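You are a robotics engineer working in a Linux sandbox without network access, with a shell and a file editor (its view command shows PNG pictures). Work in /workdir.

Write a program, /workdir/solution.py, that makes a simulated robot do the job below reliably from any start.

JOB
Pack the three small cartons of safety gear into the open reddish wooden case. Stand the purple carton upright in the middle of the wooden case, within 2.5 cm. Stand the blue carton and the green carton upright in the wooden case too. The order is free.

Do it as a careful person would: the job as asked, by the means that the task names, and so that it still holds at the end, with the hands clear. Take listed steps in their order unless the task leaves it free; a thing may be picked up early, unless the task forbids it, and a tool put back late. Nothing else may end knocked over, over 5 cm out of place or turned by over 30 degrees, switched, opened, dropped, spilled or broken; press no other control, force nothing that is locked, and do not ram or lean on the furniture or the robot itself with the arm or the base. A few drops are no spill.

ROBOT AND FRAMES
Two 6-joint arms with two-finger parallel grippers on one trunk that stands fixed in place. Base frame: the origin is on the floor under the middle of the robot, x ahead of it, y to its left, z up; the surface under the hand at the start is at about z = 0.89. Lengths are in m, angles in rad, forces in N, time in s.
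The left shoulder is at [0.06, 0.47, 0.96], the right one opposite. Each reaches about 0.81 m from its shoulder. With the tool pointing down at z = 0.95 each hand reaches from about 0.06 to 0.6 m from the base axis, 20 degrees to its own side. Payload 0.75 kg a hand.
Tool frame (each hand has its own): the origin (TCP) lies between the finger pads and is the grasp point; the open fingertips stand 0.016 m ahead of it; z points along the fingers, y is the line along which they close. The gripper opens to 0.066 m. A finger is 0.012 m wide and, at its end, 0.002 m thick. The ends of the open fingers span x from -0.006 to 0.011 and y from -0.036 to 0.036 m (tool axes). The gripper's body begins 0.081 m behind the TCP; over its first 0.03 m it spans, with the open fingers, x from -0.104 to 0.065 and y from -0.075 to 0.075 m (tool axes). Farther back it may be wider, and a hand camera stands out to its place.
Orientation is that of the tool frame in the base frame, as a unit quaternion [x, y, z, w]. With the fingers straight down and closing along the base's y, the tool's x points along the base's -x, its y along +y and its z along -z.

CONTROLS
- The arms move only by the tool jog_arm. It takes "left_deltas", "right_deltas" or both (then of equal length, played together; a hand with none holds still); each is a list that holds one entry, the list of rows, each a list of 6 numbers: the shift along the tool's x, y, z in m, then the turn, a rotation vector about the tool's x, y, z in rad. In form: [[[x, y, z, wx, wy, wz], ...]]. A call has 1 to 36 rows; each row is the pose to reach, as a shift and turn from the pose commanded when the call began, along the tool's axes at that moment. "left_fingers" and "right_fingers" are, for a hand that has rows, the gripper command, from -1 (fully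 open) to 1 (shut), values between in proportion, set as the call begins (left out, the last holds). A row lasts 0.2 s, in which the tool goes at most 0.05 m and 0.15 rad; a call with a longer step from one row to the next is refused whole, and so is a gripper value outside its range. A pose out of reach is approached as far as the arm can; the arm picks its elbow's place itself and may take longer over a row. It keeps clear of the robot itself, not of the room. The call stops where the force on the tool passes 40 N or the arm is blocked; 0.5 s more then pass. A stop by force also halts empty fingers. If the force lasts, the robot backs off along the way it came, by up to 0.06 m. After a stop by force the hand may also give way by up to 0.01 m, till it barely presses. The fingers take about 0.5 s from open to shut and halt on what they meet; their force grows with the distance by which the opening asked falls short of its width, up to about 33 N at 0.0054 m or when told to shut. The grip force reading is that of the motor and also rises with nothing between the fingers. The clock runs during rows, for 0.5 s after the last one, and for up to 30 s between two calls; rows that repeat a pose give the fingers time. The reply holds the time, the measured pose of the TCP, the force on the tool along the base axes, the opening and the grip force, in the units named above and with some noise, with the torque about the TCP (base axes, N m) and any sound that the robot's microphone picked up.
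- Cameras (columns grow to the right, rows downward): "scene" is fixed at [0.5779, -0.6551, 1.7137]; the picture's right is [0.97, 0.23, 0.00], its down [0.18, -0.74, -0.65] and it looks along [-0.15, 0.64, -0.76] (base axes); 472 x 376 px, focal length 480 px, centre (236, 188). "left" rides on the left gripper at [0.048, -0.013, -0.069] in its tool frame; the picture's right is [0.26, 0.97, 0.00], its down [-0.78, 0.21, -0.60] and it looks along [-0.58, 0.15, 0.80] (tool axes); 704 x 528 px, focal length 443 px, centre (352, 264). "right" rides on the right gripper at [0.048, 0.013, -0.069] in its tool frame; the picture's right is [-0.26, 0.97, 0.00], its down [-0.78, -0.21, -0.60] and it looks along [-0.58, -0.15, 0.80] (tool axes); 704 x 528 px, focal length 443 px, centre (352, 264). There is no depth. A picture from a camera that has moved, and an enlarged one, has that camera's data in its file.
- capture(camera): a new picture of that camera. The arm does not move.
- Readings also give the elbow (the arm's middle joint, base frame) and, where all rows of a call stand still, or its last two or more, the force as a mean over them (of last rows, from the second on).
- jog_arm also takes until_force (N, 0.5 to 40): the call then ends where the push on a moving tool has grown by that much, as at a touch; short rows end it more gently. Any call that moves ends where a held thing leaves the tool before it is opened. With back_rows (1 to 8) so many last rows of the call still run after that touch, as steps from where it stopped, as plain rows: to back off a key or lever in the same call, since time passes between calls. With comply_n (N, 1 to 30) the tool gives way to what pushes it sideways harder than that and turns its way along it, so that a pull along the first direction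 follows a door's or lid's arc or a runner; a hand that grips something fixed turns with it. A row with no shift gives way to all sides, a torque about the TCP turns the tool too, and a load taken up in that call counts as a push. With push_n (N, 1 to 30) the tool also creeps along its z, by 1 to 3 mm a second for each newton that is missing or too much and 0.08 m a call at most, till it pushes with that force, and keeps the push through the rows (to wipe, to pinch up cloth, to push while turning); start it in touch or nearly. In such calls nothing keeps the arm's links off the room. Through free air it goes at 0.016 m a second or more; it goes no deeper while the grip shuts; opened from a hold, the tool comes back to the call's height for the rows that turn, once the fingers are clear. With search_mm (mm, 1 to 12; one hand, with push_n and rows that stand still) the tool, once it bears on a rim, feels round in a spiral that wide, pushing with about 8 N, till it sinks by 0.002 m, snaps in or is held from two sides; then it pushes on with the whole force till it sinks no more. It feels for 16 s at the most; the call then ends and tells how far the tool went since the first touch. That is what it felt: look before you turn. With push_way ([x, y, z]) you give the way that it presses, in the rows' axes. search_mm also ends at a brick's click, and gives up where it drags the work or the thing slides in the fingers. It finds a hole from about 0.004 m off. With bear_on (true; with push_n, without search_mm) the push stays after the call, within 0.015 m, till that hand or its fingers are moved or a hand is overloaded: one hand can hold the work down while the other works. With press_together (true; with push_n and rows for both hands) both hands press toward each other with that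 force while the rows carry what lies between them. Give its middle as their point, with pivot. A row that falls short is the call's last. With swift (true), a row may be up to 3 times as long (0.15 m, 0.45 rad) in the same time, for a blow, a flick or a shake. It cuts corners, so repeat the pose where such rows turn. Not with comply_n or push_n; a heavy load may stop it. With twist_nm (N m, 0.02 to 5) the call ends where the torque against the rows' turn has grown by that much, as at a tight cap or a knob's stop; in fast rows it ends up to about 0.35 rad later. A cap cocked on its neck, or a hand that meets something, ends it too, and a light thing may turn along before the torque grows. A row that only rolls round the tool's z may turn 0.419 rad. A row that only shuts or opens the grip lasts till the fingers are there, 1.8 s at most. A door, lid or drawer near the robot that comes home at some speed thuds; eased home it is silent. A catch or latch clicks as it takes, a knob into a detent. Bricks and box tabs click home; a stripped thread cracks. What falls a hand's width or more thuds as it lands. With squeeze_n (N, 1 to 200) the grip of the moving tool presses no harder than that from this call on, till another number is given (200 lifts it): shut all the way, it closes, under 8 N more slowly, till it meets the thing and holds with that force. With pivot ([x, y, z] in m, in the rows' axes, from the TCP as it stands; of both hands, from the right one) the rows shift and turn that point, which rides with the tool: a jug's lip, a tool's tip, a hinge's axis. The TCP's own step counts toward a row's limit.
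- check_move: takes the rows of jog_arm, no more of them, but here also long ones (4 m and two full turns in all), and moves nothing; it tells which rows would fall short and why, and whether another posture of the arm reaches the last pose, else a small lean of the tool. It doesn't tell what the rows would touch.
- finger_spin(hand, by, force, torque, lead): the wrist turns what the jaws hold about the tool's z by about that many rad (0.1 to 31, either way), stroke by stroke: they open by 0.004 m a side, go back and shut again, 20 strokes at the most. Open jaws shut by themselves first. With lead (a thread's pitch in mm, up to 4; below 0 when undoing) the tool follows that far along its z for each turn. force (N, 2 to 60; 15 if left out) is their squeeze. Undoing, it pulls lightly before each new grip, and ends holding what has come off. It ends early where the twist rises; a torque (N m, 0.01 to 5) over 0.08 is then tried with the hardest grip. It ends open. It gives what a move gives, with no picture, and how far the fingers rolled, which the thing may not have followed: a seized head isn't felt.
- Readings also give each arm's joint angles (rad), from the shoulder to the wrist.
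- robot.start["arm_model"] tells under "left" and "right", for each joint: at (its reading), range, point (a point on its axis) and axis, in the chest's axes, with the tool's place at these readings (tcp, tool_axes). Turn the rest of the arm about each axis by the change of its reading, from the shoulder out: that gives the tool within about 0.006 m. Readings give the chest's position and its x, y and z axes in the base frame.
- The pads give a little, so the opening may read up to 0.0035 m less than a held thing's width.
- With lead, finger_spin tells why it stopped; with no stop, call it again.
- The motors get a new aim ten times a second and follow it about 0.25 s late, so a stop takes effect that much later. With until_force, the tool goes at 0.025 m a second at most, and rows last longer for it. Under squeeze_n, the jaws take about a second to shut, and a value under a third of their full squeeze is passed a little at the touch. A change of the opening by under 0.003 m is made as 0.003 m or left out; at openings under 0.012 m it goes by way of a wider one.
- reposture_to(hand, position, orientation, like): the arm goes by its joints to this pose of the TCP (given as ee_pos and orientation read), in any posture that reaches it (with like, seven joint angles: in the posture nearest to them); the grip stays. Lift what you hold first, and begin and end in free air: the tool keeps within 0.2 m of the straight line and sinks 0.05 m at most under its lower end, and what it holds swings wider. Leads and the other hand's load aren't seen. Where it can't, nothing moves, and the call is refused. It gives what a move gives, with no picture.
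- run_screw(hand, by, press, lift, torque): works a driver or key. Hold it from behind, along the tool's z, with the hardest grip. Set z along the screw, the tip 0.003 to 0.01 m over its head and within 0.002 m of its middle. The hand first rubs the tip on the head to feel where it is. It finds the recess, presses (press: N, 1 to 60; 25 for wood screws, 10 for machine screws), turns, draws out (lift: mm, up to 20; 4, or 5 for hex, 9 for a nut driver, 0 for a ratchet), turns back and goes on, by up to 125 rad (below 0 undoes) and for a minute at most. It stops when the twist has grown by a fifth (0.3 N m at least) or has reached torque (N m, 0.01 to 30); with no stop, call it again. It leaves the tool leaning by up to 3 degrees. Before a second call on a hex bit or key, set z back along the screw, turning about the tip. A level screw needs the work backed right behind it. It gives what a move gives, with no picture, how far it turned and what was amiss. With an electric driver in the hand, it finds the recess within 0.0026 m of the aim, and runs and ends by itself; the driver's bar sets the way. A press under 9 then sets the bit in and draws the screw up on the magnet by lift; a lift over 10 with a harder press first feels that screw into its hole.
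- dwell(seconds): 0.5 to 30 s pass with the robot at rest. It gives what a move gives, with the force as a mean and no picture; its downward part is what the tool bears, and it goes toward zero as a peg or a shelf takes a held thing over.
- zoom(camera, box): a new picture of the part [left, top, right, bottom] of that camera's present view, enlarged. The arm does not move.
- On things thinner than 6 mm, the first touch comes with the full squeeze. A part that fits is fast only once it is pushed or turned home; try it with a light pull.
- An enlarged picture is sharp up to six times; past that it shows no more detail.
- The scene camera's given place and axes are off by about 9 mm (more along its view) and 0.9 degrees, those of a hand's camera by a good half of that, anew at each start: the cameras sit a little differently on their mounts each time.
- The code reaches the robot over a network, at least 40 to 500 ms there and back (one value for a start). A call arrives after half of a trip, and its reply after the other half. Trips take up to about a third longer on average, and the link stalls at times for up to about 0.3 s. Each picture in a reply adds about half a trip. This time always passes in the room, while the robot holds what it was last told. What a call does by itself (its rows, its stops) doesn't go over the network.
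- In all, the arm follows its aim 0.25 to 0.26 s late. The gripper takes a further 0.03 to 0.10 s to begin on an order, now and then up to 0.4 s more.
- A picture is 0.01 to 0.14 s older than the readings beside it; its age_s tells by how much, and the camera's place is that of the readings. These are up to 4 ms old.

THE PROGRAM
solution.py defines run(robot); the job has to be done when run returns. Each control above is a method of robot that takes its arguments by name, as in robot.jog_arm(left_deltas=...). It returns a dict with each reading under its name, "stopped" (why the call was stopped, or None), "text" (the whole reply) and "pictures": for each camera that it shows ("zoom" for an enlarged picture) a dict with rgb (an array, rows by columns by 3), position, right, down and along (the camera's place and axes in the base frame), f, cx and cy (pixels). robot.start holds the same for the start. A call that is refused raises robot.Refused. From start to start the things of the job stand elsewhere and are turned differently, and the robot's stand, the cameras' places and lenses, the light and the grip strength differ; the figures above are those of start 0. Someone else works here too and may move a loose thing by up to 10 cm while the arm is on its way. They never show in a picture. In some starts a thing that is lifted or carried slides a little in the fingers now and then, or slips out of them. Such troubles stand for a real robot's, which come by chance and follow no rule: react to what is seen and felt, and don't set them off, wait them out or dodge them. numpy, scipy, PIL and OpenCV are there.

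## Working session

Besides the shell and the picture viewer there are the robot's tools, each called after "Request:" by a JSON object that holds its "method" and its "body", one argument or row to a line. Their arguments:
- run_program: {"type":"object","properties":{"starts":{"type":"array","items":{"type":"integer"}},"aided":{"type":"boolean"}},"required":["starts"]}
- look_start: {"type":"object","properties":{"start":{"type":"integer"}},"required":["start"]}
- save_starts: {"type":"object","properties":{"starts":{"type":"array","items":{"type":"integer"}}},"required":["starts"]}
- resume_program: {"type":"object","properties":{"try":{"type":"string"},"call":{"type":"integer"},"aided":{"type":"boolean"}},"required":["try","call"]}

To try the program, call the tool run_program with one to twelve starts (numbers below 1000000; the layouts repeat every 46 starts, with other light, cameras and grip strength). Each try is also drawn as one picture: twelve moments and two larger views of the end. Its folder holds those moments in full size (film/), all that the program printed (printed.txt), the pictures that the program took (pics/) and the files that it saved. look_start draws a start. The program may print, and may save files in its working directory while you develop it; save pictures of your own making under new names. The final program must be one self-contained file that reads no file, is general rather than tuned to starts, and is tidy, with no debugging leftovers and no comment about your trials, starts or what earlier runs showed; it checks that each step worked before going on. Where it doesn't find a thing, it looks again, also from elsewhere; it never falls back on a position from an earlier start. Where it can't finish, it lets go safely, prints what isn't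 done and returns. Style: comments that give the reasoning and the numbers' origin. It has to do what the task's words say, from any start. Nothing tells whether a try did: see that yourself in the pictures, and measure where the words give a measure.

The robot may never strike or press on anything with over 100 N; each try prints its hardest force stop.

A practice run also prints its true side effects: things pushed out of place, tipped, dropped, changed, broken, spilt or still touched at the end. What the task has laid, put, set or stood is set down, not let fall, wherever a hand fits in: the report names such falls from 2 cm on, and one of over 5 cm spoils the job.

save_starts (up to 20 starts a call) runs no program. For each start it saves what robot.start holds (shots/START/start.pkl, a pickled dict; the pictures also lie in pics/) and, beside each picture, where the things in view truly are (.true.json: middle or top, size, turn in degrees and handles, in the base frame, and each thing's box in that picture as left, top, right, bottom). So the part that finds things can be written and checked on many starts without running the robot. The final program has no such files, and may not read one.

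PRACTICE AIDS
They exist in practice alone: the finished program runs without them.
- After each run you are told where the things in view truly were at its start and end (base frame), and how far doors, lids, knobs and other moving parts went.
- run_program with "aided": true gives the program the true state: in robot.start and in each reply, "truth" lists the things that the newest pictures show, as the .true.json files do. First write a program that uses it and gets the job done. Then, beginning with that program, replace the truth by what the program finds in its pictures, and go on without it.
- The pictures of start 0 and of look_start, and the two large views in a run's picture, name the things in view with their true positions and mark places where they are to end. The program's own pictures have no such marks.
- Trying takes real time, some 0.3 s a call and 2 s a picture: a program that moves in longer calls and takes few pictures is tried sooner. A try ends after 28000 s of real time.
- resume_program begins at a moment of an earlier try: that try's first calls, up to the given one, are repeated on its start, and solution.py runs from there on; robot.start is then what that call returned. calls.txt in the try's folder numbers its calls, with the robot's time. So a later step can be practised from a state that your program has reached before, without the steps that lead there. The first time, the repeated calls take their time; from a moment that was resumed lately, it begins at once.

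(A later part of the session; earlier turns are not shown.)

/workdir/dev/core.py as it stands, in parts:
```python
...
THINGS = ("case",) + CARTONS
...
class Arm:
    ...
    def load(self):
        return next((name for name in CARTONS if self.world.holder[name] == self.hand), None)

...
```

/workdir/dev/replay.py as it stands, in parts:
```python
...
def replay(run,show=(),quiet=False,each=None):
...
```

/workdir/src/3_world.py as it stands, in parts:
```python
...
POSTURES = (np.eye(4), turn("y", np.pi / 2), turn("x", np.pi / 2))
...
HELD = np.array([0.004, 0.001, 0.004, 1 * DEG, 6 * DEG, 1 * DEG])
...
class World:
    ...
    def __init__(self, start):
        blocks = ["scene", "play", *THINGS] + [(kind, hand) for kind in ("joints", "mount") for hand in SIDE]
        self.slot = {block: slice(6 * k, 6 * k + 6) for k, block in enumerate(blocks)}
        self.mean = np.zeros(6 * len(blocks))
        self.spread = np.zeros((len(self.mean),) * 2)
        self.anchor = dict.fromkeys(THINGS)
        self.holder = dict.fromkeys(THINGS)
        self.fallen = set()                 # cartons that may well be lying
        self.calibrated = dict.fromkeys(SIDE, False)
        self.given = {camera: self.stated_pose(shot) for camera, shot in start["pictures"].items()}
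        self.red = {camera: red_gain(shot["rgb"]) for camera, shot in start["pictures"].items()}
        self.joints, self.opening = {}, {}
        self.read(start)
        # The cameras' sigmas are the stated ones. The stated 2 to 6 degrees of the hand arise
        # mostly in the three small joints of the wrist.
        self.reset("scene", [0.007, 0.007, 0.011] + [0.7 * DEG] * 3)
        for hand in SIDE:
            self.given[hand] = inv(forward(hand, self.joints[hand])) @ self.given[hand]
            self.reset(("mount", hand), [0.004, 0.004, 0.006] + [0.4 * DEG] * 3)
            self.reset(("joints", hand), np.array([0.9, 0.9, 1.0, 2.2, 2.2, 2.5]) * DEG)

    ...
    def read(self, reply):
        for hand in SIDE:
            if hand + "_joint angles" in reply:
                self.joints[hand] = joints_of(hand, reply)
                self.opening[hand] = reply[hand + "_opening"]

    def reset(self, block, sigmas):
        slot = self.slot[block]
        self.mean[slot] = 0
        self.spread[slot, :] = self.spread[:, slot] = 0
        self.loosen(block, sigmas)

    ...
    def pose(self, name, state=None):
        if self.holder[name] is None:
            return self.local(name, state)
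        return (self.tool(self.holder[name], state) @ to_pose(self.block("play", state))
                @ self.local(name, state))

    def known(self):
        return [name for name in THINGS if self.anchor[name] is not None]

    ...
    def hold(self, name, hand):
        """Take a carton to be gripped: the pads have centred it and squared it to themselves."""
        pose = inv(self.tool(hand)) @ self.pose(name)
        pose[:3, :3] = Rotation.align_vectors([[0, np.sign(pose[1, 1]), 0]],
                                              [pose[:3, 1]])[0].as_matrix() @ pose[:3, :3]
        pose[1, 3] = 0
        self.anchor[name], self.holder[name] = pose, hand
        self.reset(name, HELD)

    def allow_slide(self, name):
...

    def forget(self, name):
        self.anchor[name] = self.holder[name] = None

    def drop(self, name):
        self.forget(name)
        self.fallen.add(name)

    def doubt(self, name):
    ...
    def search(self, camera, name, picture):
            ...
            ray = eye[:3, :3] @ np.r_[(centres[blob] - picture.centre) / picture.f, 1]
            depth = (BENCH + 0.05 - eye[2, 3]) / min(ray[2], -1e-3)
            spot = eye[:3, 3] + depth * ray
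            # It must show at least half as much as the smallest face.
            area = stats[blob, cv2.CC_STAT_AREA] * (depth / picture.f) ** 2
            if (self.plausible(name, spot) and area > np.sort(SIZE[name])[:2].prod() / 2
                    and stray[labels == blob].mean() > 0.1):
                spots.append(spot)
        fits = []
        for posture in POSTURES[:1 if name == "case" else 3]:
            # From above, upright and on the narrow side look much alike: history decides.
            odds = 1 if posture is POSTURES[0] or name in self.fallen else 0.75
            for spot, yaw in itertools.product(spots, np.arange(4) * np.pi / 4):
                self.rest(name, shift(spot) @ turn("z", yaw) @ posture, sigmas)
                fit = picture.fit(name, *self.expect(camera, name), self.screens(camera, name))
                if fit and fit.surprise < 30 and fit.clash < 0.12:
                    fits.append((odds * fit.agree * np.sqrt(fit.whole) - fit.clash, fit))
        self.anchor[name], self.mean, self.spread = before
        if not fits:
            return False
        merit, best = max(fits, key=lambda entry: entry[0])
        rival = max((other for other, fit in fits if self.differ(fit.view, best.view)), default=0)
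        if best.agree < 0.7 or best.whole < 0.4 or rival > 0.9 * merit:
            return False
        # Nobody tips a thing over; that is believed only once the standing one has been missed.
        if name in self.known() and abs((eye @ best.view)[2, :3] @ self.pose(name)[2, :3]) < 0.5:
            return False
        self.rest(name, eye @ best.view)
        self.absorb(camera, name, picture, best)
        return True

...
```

```bash
cd /workdir && cat src/5_arm.py
```

```text
# -------------------------------------------------------------------------------- moving

CLEAR = FLOOR + CARTON[2] + 0.025               # all that moves sideways stays above this
BRISK, CAREFUL, GENTLE = 0.035, 0.02, 0.008     # m a row of 0.2 s; turns go at 3.5 rad per m
SQUEEZE = 16                                    # N: half the full grip, which would crush a carton


class Setback(Exception):
    """A step did not work out as planned; the job goes on from what is then seen."""


def column(pose, start, end):
    """Poses straight over this one, from one height above it to another."""
    count = 2 + int(abs(end - start) / 0.005)
    return shift(np.linspace([0, 0, start], [0, 0, end], count)) @ pose


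def swing(hand, start, end):
    """Poses that take the wrist round the shoulder, while the jaws stay level. The heading is
    counted from the arm's own direction, so that the wrist never winds up to its stop."""
    def measures(pose):
        wrist = wrist_of(hand, pose)
        waist = np.arctan2(wrist[1], wrist[0])
        return [waist, norm(wrist[:2]), pose[2, 3], wrap(yaw_of(pose) - waist), lean_of(pose)]

    waist, out, height, heading, lean = np.linspace(measures(start), measures(end), 60).T
    poses = hand_pose(np.zeros(3), waist + heading, lean)
    poses[:, :3, 3] = SHOULDER[hand] + HAND * poses[:, :3, 2]
    poses[:, :2, 3] += np.c_[out * np.cos(waist), out * np.sin(waist)]
    poses[:, 2, 3] = height
    return poses


def distance(one, other):
    """How far apart two poses are, a turn counted by how far it swings the hand's body."""
    step = to_step(inv(one) @ other)
    return np.maximum(norm(step[..., :3], axis=-1), norm(step[..., 3:], axis=-1) / 3.5)


def lag(hand, q, way):
    """How far the joints come to rest off their aim, after going each this way (1 or -1):
    the sag under the arm's weight, less the friction. Both were fitted to the readings; in
    the shoulder they grow with how far out the wrist is."""
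    out = norm(wrist_of(hand, forward(hand, q))[:2])
    sag = np.array([0, 4.5 * out - 0.7, 0.4, 0, 0, 0])
    friction = np.array([0.14, 1.3 * out + 0.6, 0.35, 0.1, 0.17, 0.2])
    return (sag - way * friction) * DEG


class Arm:
    """Takes a hand to true poses, making up for the joints' errors and their lag."""

    def __init__(self, robot, world, hand):
        self.robot, self.world, self.hand = robot, world, hand
        self.aim = forward(hand, world.joints[hand])    # rows count from the commanded pose
        self.lost = True                                # that pose is known only roughly
        self.way = np.ones(6)                           # the way that each joint last went
        self.trim = np.zeros((2, 6))                    # this arm's own further lag, either way

    def pose(self):
        return self.world.tool(self.hand)

    def load(self):
        return next((name for name in CARTONS if self.world.holder[name] == self.hand), None)

    def command(self, control, **arguments):
        try:
            reply = control(**arguments)
        except self.robot.Refused as refusal:
            raise Setback(f"the {self.hand} arm refused a move: {refusal}") from None
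        self.world.read(reply)
        if reply["stopped"]:
            self.aim, self.lost = forward(self.hand, self.world.joints[self.hand]), True
            raise Setback(f"the {self.hand} arm was {reply['stopped']}")

    def jog(self, aims, **options):
        rows = to_step(inv(self.aim) @ np.array(aims)).tolist()
        self.command(self.robot.jog_arm, **{self.hand + "_deltas": [rows]}, **options)
        self.aim = aims[-1]

    def take_aim(self):
        """Command the present pose outright, so that the rows' origin is known exactly."""
        side = -SIDE[self.hand]
        like = np.insert(self.world.joints[self.hand] * [side, 1, 1, side, 1, side], 2, 0)
        self.lost = False
        self.command(self.robot.reposture_to, hand=self.hand, position=self.aim[:3, 3].tolist(),
                     orientation=Rotation.from_matrix(self.aim[:3, :3]).as_quat().tolist(),
                     like=like.tolist())

    def follow(self, poses, pace, learn=True):
        """Go through these poses at this pace and, in free air, learn from the miss."""
        poses = within_reach(self.hand, poses)
        along = np.cumsum(distance(np.r_[self.pose()[None], poses[:-1]], poses))
        marks = np.linspace(0, along[-1], 1 + int(np.ceil(along[-1] / pace + 1e-6)))[1:]
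        goals = inverse(self.hand, poses[np.searchsorted(along, marks - 1e-9)])
        goals -= self.world.block(("joints", self.hand))
        reached, aims = self.world.joints[self.hand], [self.aim]
        for goal in goals:
            moving = np.abs(goal - reached) > 0.1 * DEG
            self.way = np.where(moving, np.sign(goal - reached), self.way)
            reached = np.where(moving, goal, reached)
            ways = np.array([self.way < 0, self.way > 0])
            aim = forward(self.hand, goal - lag(self.hand, goal, self.way) - (ways * self.trim).sum(0))
            # 0.04 stays within a row's limits of 0.05 m and 0.15 rad.
            count = 1 + int(distance(aims[-1], aim) / 0.04)
            aims += list(aims[-1] @ to_pose(np.linspace(0, to_step(inv(aims[-1]) @ aim), count + 1)[1:]))
        # Twenty rows turn by less than half a turn, which a rotation vector can hold.
        for part in np.array_split(aims[1:], 1 + (len(aims) - 2) // 20):
            self.jog(part)
        if learn and not self.lost:
            # A degree at most, so that a hand that is held back pushes with a few N only.
            miss = self.world.joints[self.hand] - goals[-1]
            self.trim = np.clip(self.trim + 0.8 * ways * miss, -DEG, DEG)

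    def settle(self, pose, within=0.003):
        pose = within_reach(self.hand, pose)
        for _ in range(4):
            if distance(self.pose(), pose) < within:
                return
            self.follow(pose[None], CAREFUL)
        if distance(self.pose(), pose) > within + 0.006:
            raise Setback(f"the {self.hand} hand does not get to its place")

    def lack(self, poses):
        """How much higher the hand and its load must be, to pass over the standing things."""
        balls = gripper_balls(JAWS)
        lowest = (apply(poses, balls[:, :3])[..., 2] - balls[:, 3]).min(-1)
        if self.load():
            carton = poses @ self.world.local(self.load())
            doubt = min(2 * self.world.hang_sigma(self.load()), 3 * SLIDE)
            lowest = np.minimum(lowest, carton[..., 2, 3] - half_height(carton) - doubt)
        return np.maximum(CLEAR - lowest, 0)

    def hoist(self, poses):
        return shift(self.lack(poses)[..., None] * [0, 0, 1]) @ poses

    def rise(self):
        for _ in range(3):
            if self.lack(self.pose()) < 0.008:
                return
            self.follow(column(self.pose(), 0, self.lack(self.pose())), CAREFUL)
        raise Setback(f"the {self.hand} hand does not get clear")

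    def travel(self, pose):
        """Up, and over everything to this pose or to the clear height above it."""
        self.rise()
        if self.lost:
            self.take_aim()
        end = within_reach(self.hand, self.hoist(pose))
        if distance(self.pose(), end) > 0.01:
            self.follow(self.hoist(swing(self.hand, self.pose(), end)), CAREFUL if self.load() else BRISK)

    def lower(self, pose):
        """Straight down to a pose, after lining up over it."""
        height = self.pose()[2, 3] - pose[2, 3]
        self.settle(shift([0, 0, height]) @ pose, 0.004)
        self.follow(column(pose, height, 0), GENTLE, learn=False)
        if self.pose()[2, 3] > pose[2, 3] + 0.018:
            raise Setback(f"the {self.hand} hand has met something on its way down")

    def touch_down(self, pose):
        """Step down until the hand stays behind, near this pose's height. The force reading is
        mostly friction, while the soft arm presses with only 0.5 N for each mm held back."""
        level = self.pose()[2, 3] - pose[2, 3]
        while level > -0.025:
            before, level = self.pose()[2, 3], level - 0.007
            self.follow(shift([[0, 0, level]]) @ pose, GENTLE, learn=False)
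            height = self.pose()[2, 3] - pose[2, 3]
            if before - self.pose()[2, 3] < 0.003 and height > level + 0.005:
                return height
        return -np.inf

    def fingers(self, opening):
        """Open to a width; zero shuts the fingers as far as the gentle squeeze lets them."""
        self.jog([self.aim] * 3, squeeze_n=SQUEEZE, **{self.hand + "_fingers": 1 - 2 * opening / JAWS})

    def gripping(self):
        """The opening may read 0.0035 less than what is held."""
        return -0.006 < self.world.opening[self.hand] - CARTON[1] < 0.003
```

```bash
cd /workdir && cat src/6_job.py
```

```text
# ------------------------------------------------------------------------------- the job

def vantage(point, heading, lean):
    """Hand pose, well above the cartons, that has a point in the part of the picture
    which the fingers leave free: about 22 degrees ahead of the fingers' direction."""
    pose = hand_pose([*point[:2], CLEAR + 0.045], heading, lean)
    eye = apply(pose, np.array([[0.048, 0, -0.069]]))[0]
    back = (eye[2] - point[2]) * np.tan(lean + 22 * DEG) - norm(eye[:2] - point[:2])
    return shift(-back * np.array([np.cos(heading), np.sin(heading), 0])) @ pose


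class Job:
    def __init__(self, robot):
        self.robot = robot
        self.world = World(robot.start)
        self.arms = {hand: Arm(robot, self.world, hand) for hand in SIDE}
        self.frame = Picture(robot.start["pictures"]["scene"])
        self.places = []                    # where cartons have stood on the bench
        self.failures = []                  # the moves that have ended in a setback
        for camera in ("scene", *SIDE):
            self.world.observe(camera, robot.start["pictures"][camera])

    # ---- looking

    def look(self, camera):
        return self.world.observe(camera, self.robot.capture(camera=camera)["pictures"][camera])

    def look_closely(self, points, margin):
        """Enlarge the part of the scene picture round these points."""
        seen = apply(inv(self.world.camera("scene")), np.array(points))
        pixels, pad = self.frame.project(seen), margin * self.frame.f / seen[:, 2:]
        size = [self.frame.width, self.frame.height]
        low, high = np.clip((pixels - pad).min(0), 0, size), np.clip((pixels + pad).max(0), 0, size)
        if (high - low).min() < 30:
            return []
        reply = self.robot.zoom(camera="scene", box=[int(edge) for edge in (*low, *high)])
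        return self.world.observe("scene", reply["pictures"]["zoom"])

    def look_around(self):
        """The scene camera on all things, with room for one that has been moved by 0.1."""
        if self.world.missing():
            return self.look("scene")
        return self.look_closely([self.world.pose(name)[:3, 3] for name in THINGS], 0.17)

    def confirm(self, name, seen):
        if self.world.missing():
            raise Setback("a thing is gone from its place")
        if name not in seen:
            self.world.doubt(name)
            raise Setback(f"the {name} one is not to be seen where it was")

    def park(self, hand, facing=None):
        arm, pose = self.arms[hand], parked(hand, facing)
        if distance(arm.pose(), pose) > 0.03:
            arm.travel(pose)
        if not arm.load() and self.world.opening[hand] < JAWS - 0.002:
            arm.fingers(JAWS)

    def survey(self):
        """Look from both parked hands and the scene, then from ever more places over the
        bench, until every thing that is not in a hand has been seen."""
        world, seen = self.world, []

        def unseen():
            return [name for name in THINGS if name in world.missing()
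                    or name not in seen and not world.holder[name]]

        for hand in SIDE:
            if not self.arms[hand].load():
                self.park(hand)
        seen += self.look("left") + self.look("right") + self.look_around()
        for y in (0, 0.3, -0.3):
            if unseen():
                seen += self.look_closely([[0.3, y, RIM], [0.7, y, RIM]], 0.17)
        for hand, side in SIDE.items():
            if not unseen() or self.arms[hand].load():
                continue
            self.park(OTHER[hand])
            spots = [world.pose(name)[:2, 3] for name in unseen() if name in world.known()]
            spots += [(x, y * side) for x, y in ((0.4, 0.15), (0.35, -0.05), (0.65, 0.05), (0.65, 0.3), (0.4, 0.4))]
            for x, y in spots:
                if unseen() and y * side > -0.15:
                    out = [x, y] - SHOULDER[hand][:2]
                    lean = np.clip(2 * (norm(out) - 0.45), 0, 0.6)
                    self.arms[hand].travel(vantage(np.array([x, y, RIM]), np.arctan2(out[1], out[0]), lean))
                    seen += self.look(hand)
            self.park(hand)
        for name in unseen():
            world.forget(name)
        if world.missing():
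            raise Setback("not found: " + ", ".join(world.missing()))

    # ---- judging

    def packed(self, name, tolerance=MIDDLE):
        poses = self.world.standing()
        if name not in poses or "case" not in poses:
            return False
        return (poses[name][2, 2] > 0.95 and in_case(poses["case"], poses[name][:3, 3])
                and (name != "purple" or norm((poses[name] - poses["case"])[:2, 3]) < tolerance))

    def todo(self):
        # The pictures are good to a few mm, so the purple carton is put right from 7 mm short
        # of the tolerance on.
        return [name for name in CARTONS if not self.packed(name, MIDDLE - 0.007)]

    def cost(self, name, grip, spot):
        return Stances(spot[None], [grip]).costs(self.world.standing(but=name))[0, 0]

    def opening_for(self, name, tool):
        """The widest opening that leaves as much room outside the fingers as between them."""
        for opening in (JAWS, 0.060, 0.055, 0.050):
            balls = gripper_balls(opening)[:12]
            outside = min(gaps(apply(tool, balls[:, :3]), other, pose).min()
                          for other, pose in self.world.standing(but=name).items())
            if outside > (opening - CARTON[1]) / 2:
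                break
        return opening

    # ---- handling

    def fetch(self, move):
        """Take a carton. It is looked at from above, then over it, then between the fingers,
        since the estimate sharpens on the way and someone may move it meanwhile."""
        name, grip, world = move.name, move.grip, self.world
        arm = self.arms[grip.hand]
        allowed = self.cost(name, grip, move.source) * 1.5 + 4

        def grasp():
            if world.missing():
                raise Setback("a thing is gone from its place")
            world.face(name, move.source)
            if self.cost(name, grip, world.pose(name)) > allowed:
                raise Setback(f"the way to the {name} carton is not as planned")
            return world.pose(name) @ grip.pose

        self.park(OTHER[grip.hand])
        tool = grasp()
        arm.travel(vantage(move.source[:3, 3], yaw_of(tool), lean_of(tool) / 3))
        arm.fingers(JAWS)
        self.confirm(name, self.look_around() + self.look(grip.hand))
        for _ in range(3):
            tool = grasp()
            arm.travel(tool)
            seen = self.look_around() + self.look(grip.hand)
            if distance(tool, grasp()) < 0.01:
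                break
        else:
            raise Setback(f"the {name} carton's place stays uncertain")
        # From higher up, the camera of a leaning hand looks past the carton.
        arm.lower(shift([0, 0, CARTON[2] / 2 - grip.pose[2, 3] + 0.035]) @ grasp())
        self.confirm(name, seen + self.look(grip.hand))
        if distance(tool, grasp()) > 0.02:
            raise Setback(f"the {name} carton is not under the fingers")
        tool = grasp()
        arm.fingers(self.opening_for(name, tool))
        arm.lower(tool)
        self.look(grip.hand)
        if distance(tool, grasp()) > 0.015:
            raise Setback(f"the {name} carton is not between the fingers")
        arm.settle(grasp(), 0.004)
        arm.fingers(0)
        if not arm.gripping():
            raise Setback(f"the fingers did not get the {name} carton")
        on_bench = not in_case(world.pose("case"), world.pose(name)[:3, 3])
        if on_bench:
            self.places.append(world.pose(name)[:2, 3])
        world.hold(name, grip.hand)
        arm.rise()
        self.check_hold(arm)
        slid = norm((inv(world.local(name)) - grip.pose)[:3, 3])
        if on_bench and slid > min(0.015, CARTON[2] / 2 - grip.pose[2, 3]):
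            print(f"The {name} carton has slid by {slid:.3f} m; it is set down to be taken anew.")
            self.step([])

    def check_hold(self, arm):
        """Whether the carton is still in the fingers, and how it now sits in them; its own
        hand's camera comes last, being too close to see it whole. Returns what was seen."""
        name, watcher = arm.load(), OTHER[arm.hand]
        self.world.allow_slide(name)
        seen = self.look(watcher) + self.look_around() + self.look(arm.hand)
        if self.world.hang_sigma(name) > 0.006:
            middle = self.world.pose(name)[:3, 3]
            self.park(watcher, facing=middle)
            seen += self.look(watcher) + self.look_closely([middle], 0.12)
        if not arm.gripping():
            raise Setback(f"the {name} carton has left the fingers")
        if self.world.missing():
            raise Setback("a thing is gone from its place")
        return seen

    def deliver(self, move):
        """Stand the held carton on its spot, which goes with the case as that is seen anew."""
        name, world = move.name, self.world
        arm = self.arms[move.grip.hand]
        allowed = min(self.cost(name, move.grip, move.target), HOPELESS) * 1.5 + 4
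        in_frame = inv(world.pose("case")) @ move.target
        packing = in_case(world.pose("case"), move.target[:3, 3])

        def release():
            spot = move.target
            if packing:
                world.face("case", move.target @ inv(in_frame))
                spot = world.pose("case") @ in_frame
            grip = Grip(arm.hand, inv(world.local(name)), 0)
            if self.cost(name, grip, spot) > allowed:
                raise Setback(f"the way to the {name} carton's spot is not as planned")
            return spot @ grip.pose

        for _ in range(4):
            tool = release()
            arm.travel(tool)
            self.confirm("case", self.check_hold(arm))
            if distance(tool, release()) < 0.015:
                break
        else:
            raise Setback(f"the {name} carton's spot stays uncertain")
        arm.lower(shift([0, 0, 0.025]) @ release())
        self.check_hold(arm)
        if norm((tool - release())[:2, 3]) > 0.02:
            raise Setback(f"the {name} carton is not over its spot")
        tool = release()
        arm.lower(shift([0, 0, 0.012]) @ tool)
        height = arm.touch_down(tool)
        if abs(height) > 0.02 or not arm.gripping():
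            raise Setback(f"the {name} carton does not meet the ground where it should")
        pose = world.pose(name)
        arm.follow(shift([[0, 0, height - 0.002]]) @ tool, GENTLE, learn=False)     # press no more
        arm.fingers(self.opening_for(name, arm.pose()))
        world.rest(name, pose, RESTING * [0.15, 0.15, 1, 1, 1, 0.15])
        arm.travel(vantage(pose[:3, 3], yaw_of(arm.pose()), lean_of(arm.pose()) / 2))
        self.confirm(name, self.look_around() + self.look(arm.hand))

    def get_clear(self):
        """Raise both hands over the things; a hand that has lost its carton opens first."""
        for arm in self.arms.values():
            if arm.load() and not arm.gripping():
                self.world.drop(arm.load())
            if not arm.load() and self.world.opening[arm.hand] < 0.048:
                arm.fingers(0.055)
            arm.rise()

    def step(self, todo):
        """Make the next move of the plan; returns whether there was one."""
        move = Planner(self.world, self.places, self.failures).first_move(todo)
        try:
            if move:
                (self.deliver if self.world.holder[move.name] else self.fetch)(move)
        except Setback:
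            self.failures.append(move)
            raise
        return bool(move)

    def pack(self):
        """Six steps do the job, eight with a stop on the way; the rest are for setbacks. Only
        a look from the parked hands says that the job is done, or that nothing more can be."""
        unsure = True
        for _ in range(40):
            try:
                self.get_clear()
                if unsure:
                    self.survey()
                moved = self.step(self.todo())
                if unsure and not moved:
                    return
                unsure = not moved
            except Setback as setback:
                print("Trying anew:", setback)
                unsure = True

    def withdraw(self):
        """Stand what is still held on the bench, and take both hands away."""
        for _ in range(3):
            try:
                self.get_clear()
                if any(self.world.holder.values()) and not self.world.missing():
                    self.step([])
                for hand in SIDE:
                    self.park(hand)
                return
            except Setback as setback:
                print("Trying anew:", setback)


def run(robot):
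    job = Job(robot)
    job.pack()
    job.withdraw()
    left_over = [name for name in CARTONS if not job.packed(name)]
    print("Not done: " + ", ".join(left_over) + " not packed." if left_over else "All cartons are packed.")
```

```bash
cd /workdir && cat dev/dbg.py dev/mk.sh dev/replay.py dev/reg.sh dev/cmp.py dev/t9.py dev/t4.py dev/holds.py dev/stops.py
```

```text
# ================================================================ practice logging (not final)
import pickle, time, traceback
np.set_printoptions(precision=1, suppress=True, linewidth=200)
NAMES = {'box of mask filters': 'purple', 'box of nitrile gloves': 'blue', 'box of lens wipes': 'green', 'cherry box': 'case'}
LOG, TRUTH, CALLS = [], {}, [0]
import builtins
_F = open('trace.txt', 'w')


def print(*a, **k):
    t = ' '.join(map(str, a)); _F.write(t + '\n'); _F.flush()
    if not t.startswith(('#', 'PLAN', '   STOPPED')): builtins.print('#%d' % CALLS[0], t)


class Spy:
    def __init__(s, robot):
        s.r = robot; s.start = robot.start; s.Refused = robot.Refused; s.note(robot.start); LOG.append(('start', {}, robot.start))
    def note(s, r):
        if r.get('truth'):
            TRUTH.clear()
            for x in r['truth']:
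                if x['name'] in NAMES and 'centre' in x: TRUTH[NAMES[x['name']]] = x
    def __getattr__(s, k):
        def call(**kw):
            r = getattr(s.r, k)(**kw); s.note(r); CALLS[0] += 1
            LOG.append((k, kw, r))
            if r.get('stopped'): print('   STOPPED', r['stopped'])
            return r
        return call


def _wrap(cls, name, after):
    old = getattr(cls, name)
    def new(self, *a, **k):
        t0 = time.process_time(); out = old(self, *a, **k); after(self, out, time.process_time() - t0, *a, **k); return out
    setattr(cls, name, new)


def _obs(W, seen, dt, cam, shot):
    o = []
    for n in W.known():
        P = W.pose(n); tag = n[0].upper() if n in seen else n[0]
        if W.holder[n]:
            L = inv(W.local(n)); tag += '*[%.0f,%.0f,l%.0f]' % (L[0, 3] * 1e3, (0.05 - L[2, 3]) * 1e3, np.degrees(np.arcsin(L[0, 2]))); tag += '?' * int(W.hang_sigma(n) > .006)
        if n in TRUTH:
            x = TRUTH[n]; d = (P[:3, 3] - x['centre']) * 1e3
            tag += '(%.0f,%.0f,%.0f;%.0f)' % (*d, (np.degrees(yaw_of(P)) - x.get('yaw', 0) + 90) % 180 - 90)
        else: tag += '<%.0f,%.0f,%.0f>' % tuple(P[:3, 3] * 1e3)
        if abs(P[2, 2]) < .9: tag += 'LYING'
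        o.append(tag)
    print('#%d look %s: %s  cal %s %.1fs' % (CALLS[0], cam, ' '.join(o), ''.join(h[0] for h in SIDE if W.calibrated[h]), dt))


def _fol(A, out, dt, poses, pace, learn=True):
    T = within_reach(A.hand, poses[-1]); P = A.pose(); r = LOG[-1][2]
    print('#%d   %s t%.0f n%d to %s miss %s %.1fdeg F%s open %.1f q4 %.0f%s' % (CALLS[0], A.hand[0], r['t'], len(poses), (T[:3, 3] * 1e3).round().astype(int), (P - T)[:3, 3] * 1e3,
          norm(to_step(inv(T) @ P)[3:]) / DEG, np.round(r[A.hand + '_ft_force']).astype(int), A.world.opening[A.hand] * 1e3, A.world.joints[A.hand][4] / DEG, '' if learn else ' nl'))


def _fin(A, out, dt, opening):
    r = LOG[-1][2]; print('#%d   %s t%.0f fingers %.0f -> %.1f force %.1f' % (CALLS[0], A.hand[0], r['t'], opening * 1e3, r[A.hand + '_opening'] * 1e3, r[A.hand + '_grip_force']))


def _plan(Pl, m, dt, todo):
    if m is None: print('PLAN none'); return
    g = m.grip; others = {k: v for k, v in Pl.poses.items() if k != m.name}
    c = [Stances(p[None], [g]).costs(others)[0, 0] if p is not None else 0 for p in (m.source, m.target)]; loc = (inv(Pl.poses['case']) @ m.target)[:2, 3]
    print(f"PLAN {m.name} {g.hand} lean {np.degrees(np.arcsin(g.pose[0,2])):.0f} d{(0.05-g.pose[2,3])*1000:.0f} b{-g.pose[0,3]*1000:.0f} to ({loc[0]*1000:.0f},{loc[1]*1000:.0f}) cost {c[0]:.1f}/{c[1]:.1f} {dt:.1f}s")


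_wrap(World, 'observe', _obs); _wrap(Arm, 'follow', _fol); _wrap(Arm, 'fingers', _fin); _wrap(Planner, 'first_move', _plan)
_run = run


def run(robot):
    try:
        _run(Spy(robot))
    except BaseException:
        traceback.print_exc(); print(traceback.format_exc()); raise
    finally:
        for _, _, r in LOG:
            for p in r.get('pictures', {}).values(): p['rgb'] = np.asarray(p['rgb'], np.uint8)
        pickle.dump([(k, a, dict(r)) for k, a, r in LOG], open('log.pkl', 'wb'))
#!/bin/bash
# core.py: the clean program; solution.py: with "dbg", plus the practice logging
cd /workdir; cat src/[0-9]_*.py > dev/core.py
if [ "$1" = dbg ]; then cat dev/core.py dev/dbg.py $2 > solution.py; elif [ "$1" = clean ]; then cp dev/core.py solution.py; fi
"""replay.py run k1,k2..: feed a logged run's pictures to the present World; draw overlays at these calls"""
import sys,pickle,time;sys.path.insert(0,'dev')
import core
from core import *
from PIL import Image
NAMES = {'box of mask filters': 'purple', 'box of nitrile gloves': 'blue', 'box of lens wipes': 'green', 'cherry box': 'case'}
def tru(r): return {NAMES[x['name']]:x for x in r.get('truth') or [] if x['name'] in NAMES and 'centre' in x}
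def overlay(W,cam,shot,before=None):
    p=Picture(shot,1,W.red[cam])
    if cam!='scene': p.hide_fingers(W.view(cam,'fingers'),W.opening[cam],5)
    p.sort_colours(before or {});im=np.zeros_like(p.rgb);im[p.wood]=(200,180,120);im[p.grey]=(70,70,70)
    for n,col in dict(case=(200,60,20),purple=(170,0,220),blue=(0,90,255),green=(0,220,0)).items(): im[p.masks[n]]=col
    out=[]
    for I in (np.clip(p.rgb*1.2,0,255),im):
        k=600/I.shape[1];I=cv2.resize(I.astype(np.uint8),None,fx=k,fy=k)
        for views,c in ((before or {},(255,255,0)),({n:W.view(cam,n) for n in W.known()},(0,255,255))):
            for n,v in views.items():
                P,_,_=p.outline(n,v,[])
                for u in p.project(apply(v,P)): cv2.circle(I,tuple(int(x) for x in (u+.5)*k),1,c,-1)
        out.append(cv2.copyMakeBorder(I[:480],0,max(0,480-I.shape[0]),0,0,cv2.BORDER_CONSTANT))
    return np.vstack(out)
def line(W,seen,T):
    o=[];worst=0
    for n in THINGS:
        if n not in W.known(): o.append(n[0]+'?');continue
        P=W.pose(n);tag=(n[0].upper() if n in seen else n[0])+('*' if W.holder[n] else '')
        if n in T:
            d=(P[:3,3]-T[n]['centre'])*1e3;y=(np.degrees(yaw_of(P))-T[n].get('yaw',0)+90)%180-90;tag+='(%.0f,%.0f,%.0f;%.0f)'%(*d,y)
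        if W.holder[n]: tag+='[l%.0f s%.0f]'%(np.degrees(np.arcsin(W.local(n)[2,0])),W.hang_sigma(n)*1e3)
        if abs(P[2,2])<.9: tag+='LYING'
        o.append(tag)
    return ' '.join(o)
def replay(run,show=(),quiet=False,each=None):
    L=pickle.load(open(f'runs/{run}/log.pkl','rb'));W=World(L[0][2]);ims=[];moved=False
    for k,(n,a,r) in enumerate(L):
        if k and n not in ('capture','zoom'):
            W.read(r);moved=True
            for h in SIDE:
                held=[x for x in CARTONS if W.holder[x]==h];f=a.get(h+'_fingers')
                ok=-.007<W.opening[h]-.04<.003
                if f==1 and ok and not held and W.standing():
                    x=min((x for x in W.standing() if x!='case'),key=lambda x:norm((W.pose(x)-W.tool(h))[:3,3]));W.hold(x,h)
                elif held and not ok:
                    if f is not None and W.pose(held[0])[2,3]<.96: W.rest(held[0],W.pose(held[0]),RESTING*[.15,.15,1,1,1,.15])
                    else: W.forget(held[0]);W.fallen.add(held[0])
            continue
        for x in CARTONS:
            if W.holder[x] and moved: W.allow_slide(x)
        moved=False
        for c in (('scene','left','right') if k==0 else r['pictures']):
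            cam='scene' if c=='zoom' else c;shot=r['pictures'][c];before={x:W.view(cam,x) for x in W.known()}
            seen=W.observe(cam,shot)
            if not quiet: print(f'#{k} {cam}:',line(W,seen,tru(r)),flush=True)
            if each: each(k,cam,W,seen,tru(r),before)
            if k in show: ims.append(overlay(W,cam,shot,before))
        if show and k>=max(show): break
    if ims: Image.fromarray(np.hstack(ims)).save('dev/a.png')
if __name__=='__main__': replay(sys.argv[1],[int(x) for x in sys.argv[2].split(',')] if len(sys.argv)>2 else ())
#!/bin/bash
cd /workdir; A=$(ls dev/views_old | sed 's/.pkl//'); [ -n "$1" ] && A=$(ls runs | grep -E "$1")
python dev/grab.py $(echo "$A" | sed -n '1~2p') > /tmp/g1.txt 2>&1 &
python dev/grab.py $(echo "$A" | sed -n '2~2p') > /tmp/g2.txt 2>&1; wait; grep -h -A8 Traceback /tmp/g[12].txt | head -20
import sys,pickle,glob,collections,numpy as np
for d in ('dev/views_old','dev/views'):
    C=collections.Counter();E=collections.defaultdict(list);bad=[]
    for f in sorted(glob.glob(d+'/*.pkl')):
        if d=='dev/views' and len(sys.argv)<2 and not glob.glob(f.replace('views','views_old')): continue
        for v in pickle.load(open(f,'rb')):
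            for n in v['seen']: C[n[0]+('s' if v['cam']=='scene' else 'h')]+=1
            if v['k']>7:
                for n in ('case','purple','blue','green'):
                    if n not in v['poses']: bad.append(f"{f.split('/')[-1][:-4]}#{v['k']}{n[0]}?")
                for n,e in v['err'].items():
                    if n in v['seen']:
                        E[n].append(e)
                        if e>.013: bad.append(f"{f.split('/')[-1][:-4]}#{v['k']}{n[0]}{e*1e3:.0f}")
    print(d,dict(sorted(C.items())),{n:np.percentile(e,[50,95]).round(4).tolist() for n,e in E.items()});print('  ',' '.join(bad))
import sys,pickle,time;sys.path.insert(0,'dev')
from core import *
from col import truth
np.set_printoptions(precision=3,suppress=True,linewidth=170)
def P(x): return shift(x['centre'])@turn('z',x['yaw']*DEG)
def desc(m,poses):
    g=m.grip;lean=np.degrees(np.arcsin(g.pose[0,2]));others={k:v for k,v in poses.items() if k!=m.name}
    c=[Stances(p[None],[g]).costs(others)[0,0] for p in (m.source,m.target)]
    loc=(inv(poses['case'])@m.target)[:2,3]
    return f"{m.name[0]}{g.hand[0].upper()} l{lean:.0f} d{(0.05-g.pose[2,3])*1000:.0f} b{-g.pose[0,3]*1000:.0f} ({loc[0]*1000:.0f},{loc[1]*1000:.0f}) {c[0]:.1f}/{c[1]:.1f}{'' if in_case(poses['case'],m.target[:3,3]) else ' STAGE'}"
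class FW:
    def __init__(s,p): s.p=p;s.holder=dict.fromkeys(THINGS)
    def pose(s,n): return s.p[n]
    def standing(s): return dict(s.p)
if __name__=='__main__':
  for s in map(int,sys.argv[1:]):
    tr=truth(s)
    if len(tr)<4: print(s,'no case');continue
    poses={n:P(x) for n,x in tr.items()};todo=list(CARTONS);places=[poses[n][:2,3] for n in CARTONS];o=[];t0=time.time();c0=None
    while todo and len(o)<7:
        pl=Planner(FW(poses),places,[]);c,m=pl.search(poses,todo);c0=c0 or c
        if m is None: o.append('STUCK');break
        o.append(desc(m,poses));places.append(m.source[:2,3]);poses={**poses,m.name:m.target}
        if in_case(poses['case'],m.target[:3,3]): todo.remove(m.name)
    print(s,'%.1f'%c0,' | '.join(o),'%.1fs'%(time.time()-t0),flush=True)
import sys,pickle,time;sys.path.insert(0,'dev')
from core import *
from col import truth
np.set_printoptions(precision=1,suppress=True,linewidth=170)
def err(W,n,x):
    P=W.pose(n);d=(P[:3,3]-x['centre'])*1000
    return f"{n[0]}({d[0]:.0f},{d[1]:.0f},{d[2]:.0f};{(np.degrees(yaw_of(P))-x['yaw']+90)%180-90:.0f}{'' if abs(P[2,2])>.9 else ' LYING'})"
for s in map(int,sys.argv[1:]):
    d=pickle.load(open(f'shots/{s}/start.pkl','rb'));tr=truth(s);W=World(d);t0=time.time();o=[]
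    for c in ('scene','left','right'): o.append(''.join(n[0] for n in W.observe(c,d['pictures'][c])))
    print(s,o,list(W.calibrated.values()),' '.join(err(W,n,tr[n]) if n in tr else n for n in W.known()),round(time.time()-t0,1),flush=True)
import sys,re
for run in sys.argv[1:]:
    print(run);cur=[]
    for l in open(f'{run}/trace.txt'):
        m=re.search(r'look (\w+):.*?(\w)\*\[(-?\d+),(-?\d+),l(-?\d+)\]\??\((-?\d+),(-?\d+),(-?\d+);',l)
        if m: cur.append(f"{l.split()[0]}{m[1][0]}{m[2]} d{int(m[4])-int(m[8])}({m[8]}) l{m[5]}")
        elif 'STOPPED' in l: cur.append('STOP')
        elif 'fingers' in l and cur: print('   ',' | '.join(cur));cur=[]
import sys,pickle;sys.path.insert(0,'dev')
from core import *
np.set_printoptions(precision=2,suppress=True,linewidth=190)
for run in sys.argv[1:]:
    L=pickle.load(open(f'runs/{run}/log.pkl','rb'));print(run)
    for k,(n,a,r) in enumerate(L):
        if r.get('stopped'):
            h='left' if 'left' in r['stopped'] else 'right';q=joints_of(h,r);P=forward(h,q)
            print(' ',k,r['stopped'][:24],len(a.get(h+'_deltas',[[]])[0]),'tcp',(P[:3,3]*1e3).round(),'wrist %.3f'%norm(wrist_of(h,P)),'q',(q/DEG).round(),'F',np.round(r[h+'_ft_force']),'open %.0f'%(r[h+'_opening']*1e3))
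```

```bash
cd /workdir && bash dev/mk.sh && timeout 500 python dev/replay.py 011_start8 0,5,10 | head -60
```

```text
#0 scene: C p? B(2,-2,-0;7) G(-5,16,-12;-0)LYING
#0 left: C p? B(5,2,0;1) g(-4,21,-12;-1)LYING
#0 right: c p? b(5,2,0;1) g(-4,21,-12;-1)LYING
#5 left: C P(7,1,-0;1) B(6,1,0;1) g(-2,20,-12;-1)LYING
#6 right: C P(6,2,0;1) B(6,1,0;1) g(-2,20,-12;-1)LYING
#7 scene: C P(6,2,0;1) B(6,1,0;1) G(-2,18,-12;-0)LYING
#10 scene: C(6,3,-0;-0) P(5,2,0;1) B(5,1,0;1) G(-1,19,-12;-1)LYING
```

View /workdir/dev/a.png

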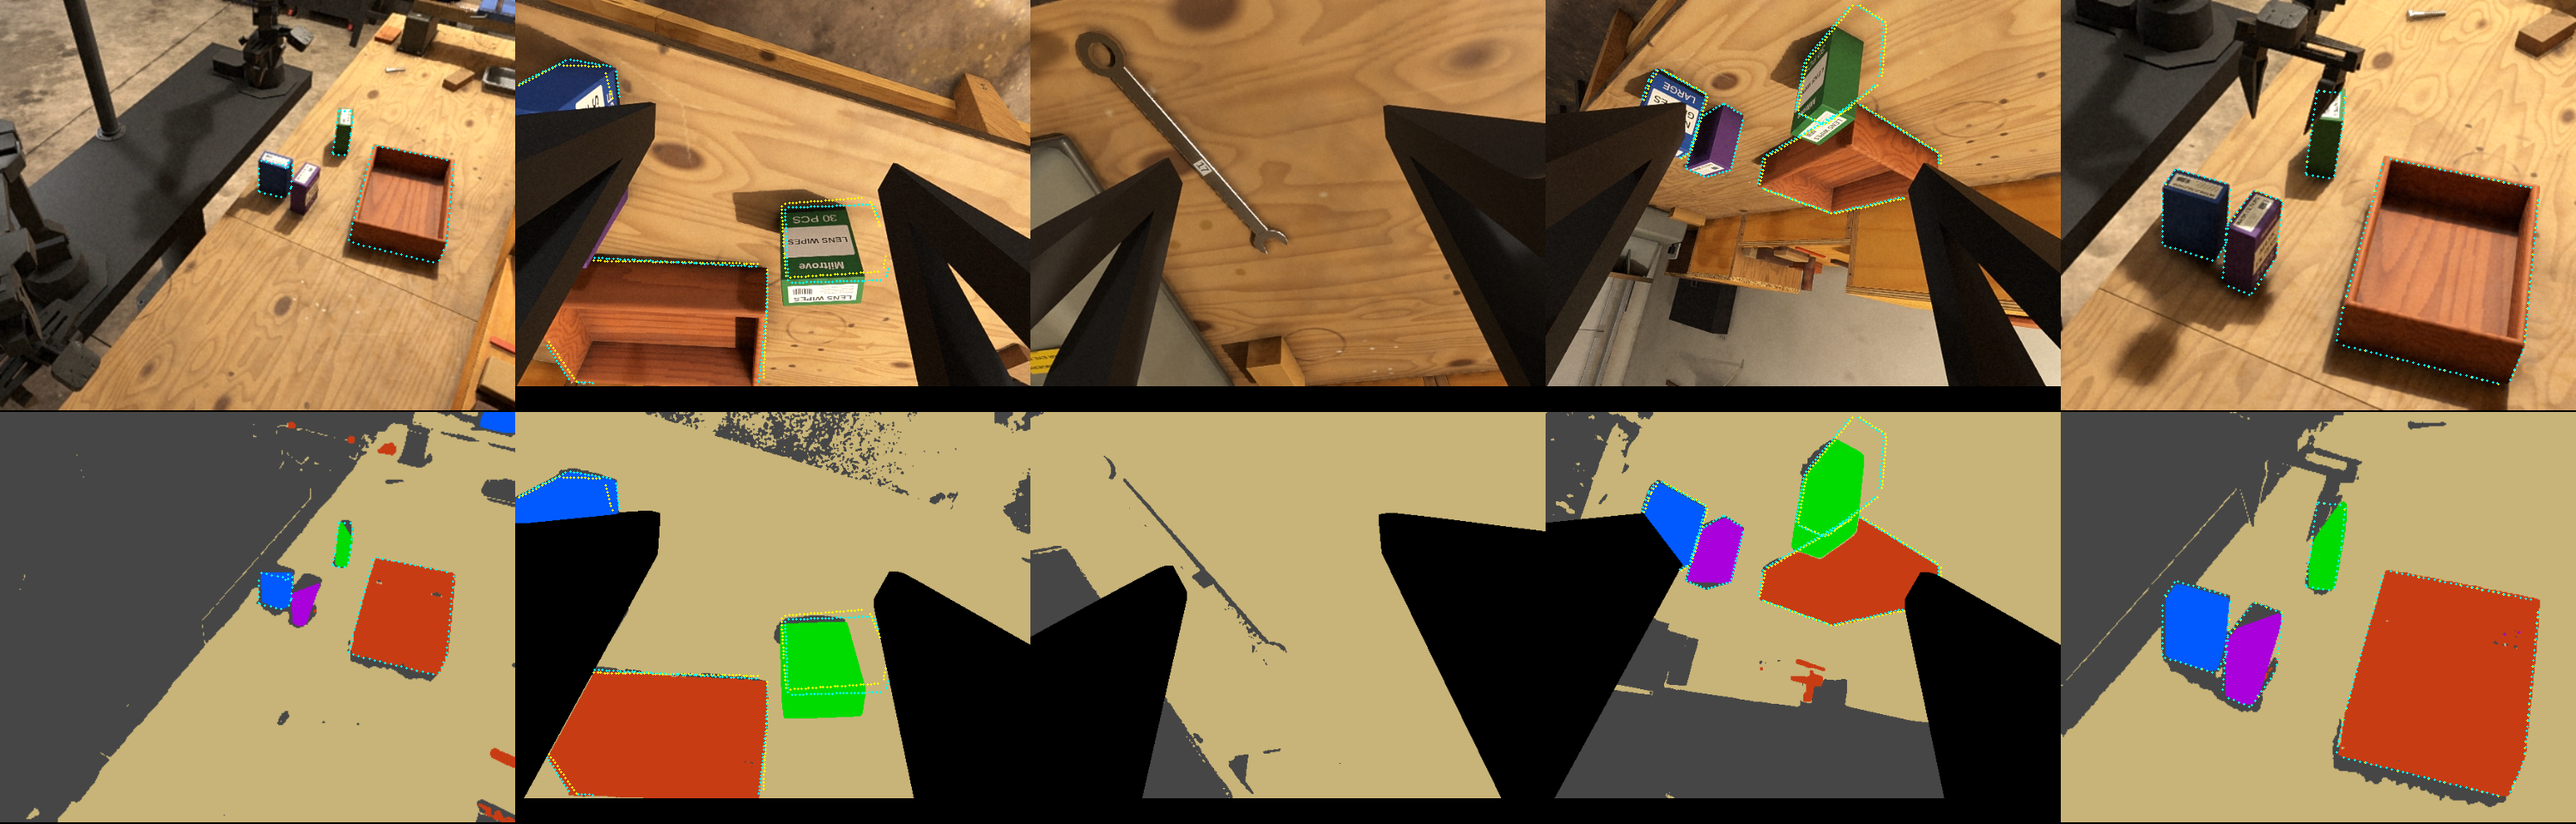

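```bash
cd /workdir && python - <<'EOF'
import re
p='src/3_world.py';s=open(p).read()
s=s.replace("""        self.fallen = set()                 # cartons that may well be lying
""","""        self.lying = dict.fromkeys(THINGS, 0)       # odds that a thing lies rather than stands
""")
s=s.replace("""    def forget(self, name):
        self.anchor[name] = self.holder[name] = None

    def drop(self, name):
        self.forget(name)
        self.fallen.add(name)
""","""    def forget(self, name):
        \"\"\"From above, upright and on the narrow side look much alike, so history decides: a
        carton that was dropped may well lie, one that is missed perhaps, and no other.\"\"\"
        if name != "case":
            self.lying[name] = 1 if self.holder[name] else max(self.lying[name], 0.75)
        self.anchor[name] = self.holder[name] = None
""")
s=s.replace("""        fits = []
        for posture in POSTURES[:1 if name == "case" else 3]:
            # From above, upright and on the narrow side look much alike: history decides.
            odds = 1 if posture is POSTURES[0] or name in self.fallen else 0.75
            for spot, yaw in itertools.product(spots, np.arange(4) * np.pi / 4):
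""","""        fits = []
        for posture in POSTURES if self.lying[name] else POSTURES[:1]:
            odds = 1 if posture is POSTURES[0] else self.lying[name]
            for spot, yaw in itertools.product(spots, np.arange(4) * np.pi / 4):
""")
s=s.replace("""        # Nobody tips a thing over; that is believed only once the standing one has been missed.
        if name in self.known() and abs((eye @ best.view)[2, :3] @ self.pose(name)[2, :3]) < 0.5:
            return False
""","")
s=s.replace("""        self.anchor[name], self.holder[name] = pose, hand
        self.reset(name, HELD)
""","""        self.anchor[name], self.holder[name], self.lying[name] = pose, hand, 0
        self.reset(name, HELD)
""")
open(p,'w').write(s)
p='src/6_job.py';s=open(p).read()
s=s.replace("self.world.drop(arm.load())","self.world.forget(arm.load())")
open(p,'w').write(s)
p='dev/replay.py';s=open(p).read()
s=s.replace("else: W.forget(held[0]);W.fallen.add(held[0])","else: W.forget(held[0])")
open(p,'w').write(s)
EOF
bash dev/mk.sh; (python dev/t4.py $(seq 0 22) > /tmp/a.txt & python dev/t4.py $(seq 23 45) > /tmp/b.txt; wait); cat /tmp/a.txt /tmp/b.txt
```

```text
0 ['cbgp', 'cg', 'bcp'] [True, True] c(-1,1,-1;-0) p(-3,-1,0;2) b(-3,-2,-0;1) g(-4,-1,0;0) 0.7
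1 ['cg', 'cgp', 'cgb'] [True, True] c(3,-3,-0;-1) p(5,1,-0;-1) b(-1,0,0;-1) g(5,2,-0;-1) 0.8
2 ['cgpb', 'cpg', 'cb'] [False, False] c(5,-0,-0;-1) p(3,1,0;-0) b(2,1,0;-0) g(4,1,-0;-0) 0.7
3 ['cpg', 'cgp', 'pb'] [True, True] c(-5,5,-0;0) p(-5,4,0;1) b(-2,3,-0;1) g(-5,4,-0;-0) 0.7
4 ['cbgp', 'gc', 'cbp'] [True, True] c(3,-4,-1;-1) p(4,0,0;-2) b(2,1,0;-1) g(2,-0,0;-1) 0.7
5 ['cbg', 'gcbp', 'cb'] [True, True] c(1,1,-0;0) p(-1,-2,-0;0) b(0,-1,0;1) g(0,-1,0;-0) 0.8
6 ['cbpg', 'gc', 'cpb'] [True, True] c(4,-6,-0;-0) p(-2,-0,-0;-1) b(0,-2,0;-1) g(-1,-2,0;-0) 0.7
7 ['cpg', 'cgp', 'cpb'] [False, True] c(-1,1,-0;0) p(-1,1,0;0) b(-0,1,-0;0) g(-1,1,0;0) 0.8
8 ['cb', 'cbg', ''] [True, True] case b(5,3,0;1) g(7,6,0;-5) 0.7
9 ['cgbp', 'cg', 'bpc'] [True, True] case p(-0,-1,0;0) b(0,-2,0;0) g(2,-3,-0;-0) 0.7
10 ['cg', 'cg', 'cbp'] [True, True] c(4,-4,-0;-0) p(2,0,-0;-1) b(2,-1,0;-1) g(-1,-1,0;-0) 0.8
11 ['cpgb', 'cbg', 'pc'] [True, False] c(-1,-0,-0;0) p(-3,-0,0;0) b(1,-3,-0;-0) g(-3,-2,0;-0) 0.7
12 ['cbgp', 'g', 'cpb'] [True, True] c(2,-0,-0;0) p(2,-2,0;0) b(3,-2,0;1) g(-1,5,-0;0) 0.7
13 ['cbp', 'cg', 'c'] [True, True] c(7,2,-0;-1) p(3,2,-0;5) b(3,2,-0;-4) g(8,5,0;-1) 0.8
14 ['cbgp', 'cgp', 'bc'] [True, True] c(0,4,-0;0) p(0,2,0;0) b(4,2,0;0) g(-1,2,0;0) 0.7
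15 ['cbpg', 'cgp', ''] [True, True] c(-10,-0,-0;1) p(-8,-6,0;2) b(-9,0,-0;-1) g(-8,-1,-0;0) 0.7
16 ['cgbp', 'pgc', 'cpb'] [True, True] c(-2,-5,-0;-1) p(0,-1,0;-1) b(-2,-2,-0;-0) g(4,-2,0;-0) 0.7
17 ['gp', '', 'gcb'] [True, True] c(-4,10,-0;1) p(-5,9,-0;-2) b(-3,7,-0;0) g(-5,7,0;0) 0.8
18 ['cbpg', 'cg', 'pcb'] [True, True] c(6,8,-1;0) p(4,5,0;-0) b(6,8,0;2) g(4,5,0;-0) 0.7
19 ['cbgp', 'gcp', 'cpb'] [True, True] case p(2,-3,0;-0) b(1,-2,0;-1) g(3,-5,0;-0) 0.7
20 ['cgbp', 'cgp', 'cpb'] [True, True] c(-3,1,-0;0) p(-4,1,-0;-0) b(-3,1,-0;-0) g(-3,2,0;0) 0.7
21 ['cbgp', 'cgp', 'cbp'] [True, True] case p(-2,3,0;0) b(0,3,0;1) g(-0,4,0;1) 0.6
22 ['cgpb', 'cgp', 'cpb'] [True, True] c(1,3,-0;-0) p(1,4,0;-0) b(1,4,0;-1) g(2,4,0;-0) 0.6
23 ['cbgp', 'cg', 'cbp'] [True, True] c(-1,1,-0;1) p(-1,-2,0;1) b(2,-1,0;-0) g(-3,-0,0;1) 0.7
24 ['cbgp', 'cgp', 'cbp'] [True, True] c(0,0,-0;0) p(1,-2,0;0) b(4,-1,0;1) g(1,-1,0;1) 0.7
25 ['bcgp', '', 'cpb'] [True, True] c(-0,-3,-0;-1) p(2,2,0;-1) b(-1,1,0;-1) g(6,0,-0;-2) 0.7
26 ['cgb', 'cg', 'cbp'] [True, True] c(-3,1,0;-1) p(-9,5,0;-0) b(-6,-1,-0;-1) g(-1,4,-0;-1) 0.8
27 ['cbgp', 'cgp', 'pcb'] [True, True] c(-1,-1,-0;0) p(-2,-2,0;0) b(-1,-2,0;0) g(-2,-3,-0;1) 0.7
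28 ['cbgp', 'cgp', 'cbp'] [True, True] c(-3,4,-0;0) p(-4,1,0;0) b(-2,1,0;1) g(-5,3,0;2) 0.8
29 ['cgbp', 'cgp', 'cpb'] [True, True] c(0,0,-0;-1) p(0,0,0;-0) b(1,-1,-0;-0) g(1,0,0;-0) 0.8
30 ['cb', 'cpg', 'cbp'] [True, True] c(-6,-1,-0;-0) p(-5,1,0;-1) b(-6,1,0;-1) g(-5,1,-0;-0) 0.8
31 ['cpg', 'cgp', 'pcb'] [True, True] c(-6,3,-0;0) p(-6,1,-0;0) b(-5,-0,-0;1) g(-6,1,0;0) 0.8
32 ['cbg', 'cg', 'bp'] [True, True] c(3,2,-0;-0) p(5,3,-0;0) b(4,3,-0;0) g(4,3,0;-1) 0.8
33 ['cgp', 'cp', 'cpb'] [False, True] c(3,2,-0;-0) p(5,6,0;-0) b(1,5,-0;-1) g(6,15,-0;-2) 0.8
34 ['cb', 'c', 'cb'] [True, True] c(1,5,-0;-0) b(-1,5,0;0) 0.7
35 ['cgpb', 'cgp', 'cgb'] [True, True] c(-0,3,-0;-0) p(0,2,0;0) b(-1,2,0;-2) g(-0,2,-0;0) 0.7
36 ['cpgb', 'cpg', 'bc'] [True, True] c(-5,1,0;-0) p(-5,-1,-0;0) b(-7,-0,-0;-0) g(-5,-1,0;0) 0.7
37 ['cgpb', 'cpg', 'bc'] [True, True] case p(-0,-2,-0;0) b(2,-4,0;2) g(1,-1,0;1) 0.7
38 ['cbgp', 'cgp', 'b'] [True, True] c(0,-5,-1;-0) p(1,-5,0;0) b(2,-5,-0;0) g(1,-5,1;0) 0.7
39 ['cbpg', 'cgp', 'cb'] [False, True] c(9,-3,-0;-1) p(5,0,-0;-1) b(8,-1,0;-1) g(9,2,0;-1) 0.7
40 ['cgpb', 'gc', 'cbp'] [True, True] c(2,-1,-0;-0) p(1,1,0;-0) b(1,-0,-0;-0) g(3,0,0;-1) 0.7
41 ['cgpb', 'cpg', 'cbp'] [True, True] c(2,-3,-0;-0) p(4,2,0;-1) b(3,2,-0;-1) g(4,1,0;-0) 0.7
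42 ['cbpg', '', 'cbp'] [True, True] c(-7,3,-0;1) p(-7,2,0;0) b(-7,2,-0;-0) g(-6,3,-0;0) 0.6
43 ['cbgp', 'gb', 'pb'] [True, True] case p(1,9,0;2) b(1,7,-0;0) g(1,10,0;-1) 0.7
44 ['cgpb', '', 'cb'] [True, True] c(1,4,-0;1) p(-1,0,0;-0) b(2,2,0;-0) g(-2,1,0;-2) 0.6
45 ['cgbp', 'cgp', 'cpb'] [True, True] c(-2,2,-0;-0) p(-1,2,0;0) b(-1,2,0;0) g(-0,2,-0;-0) 0.7
```

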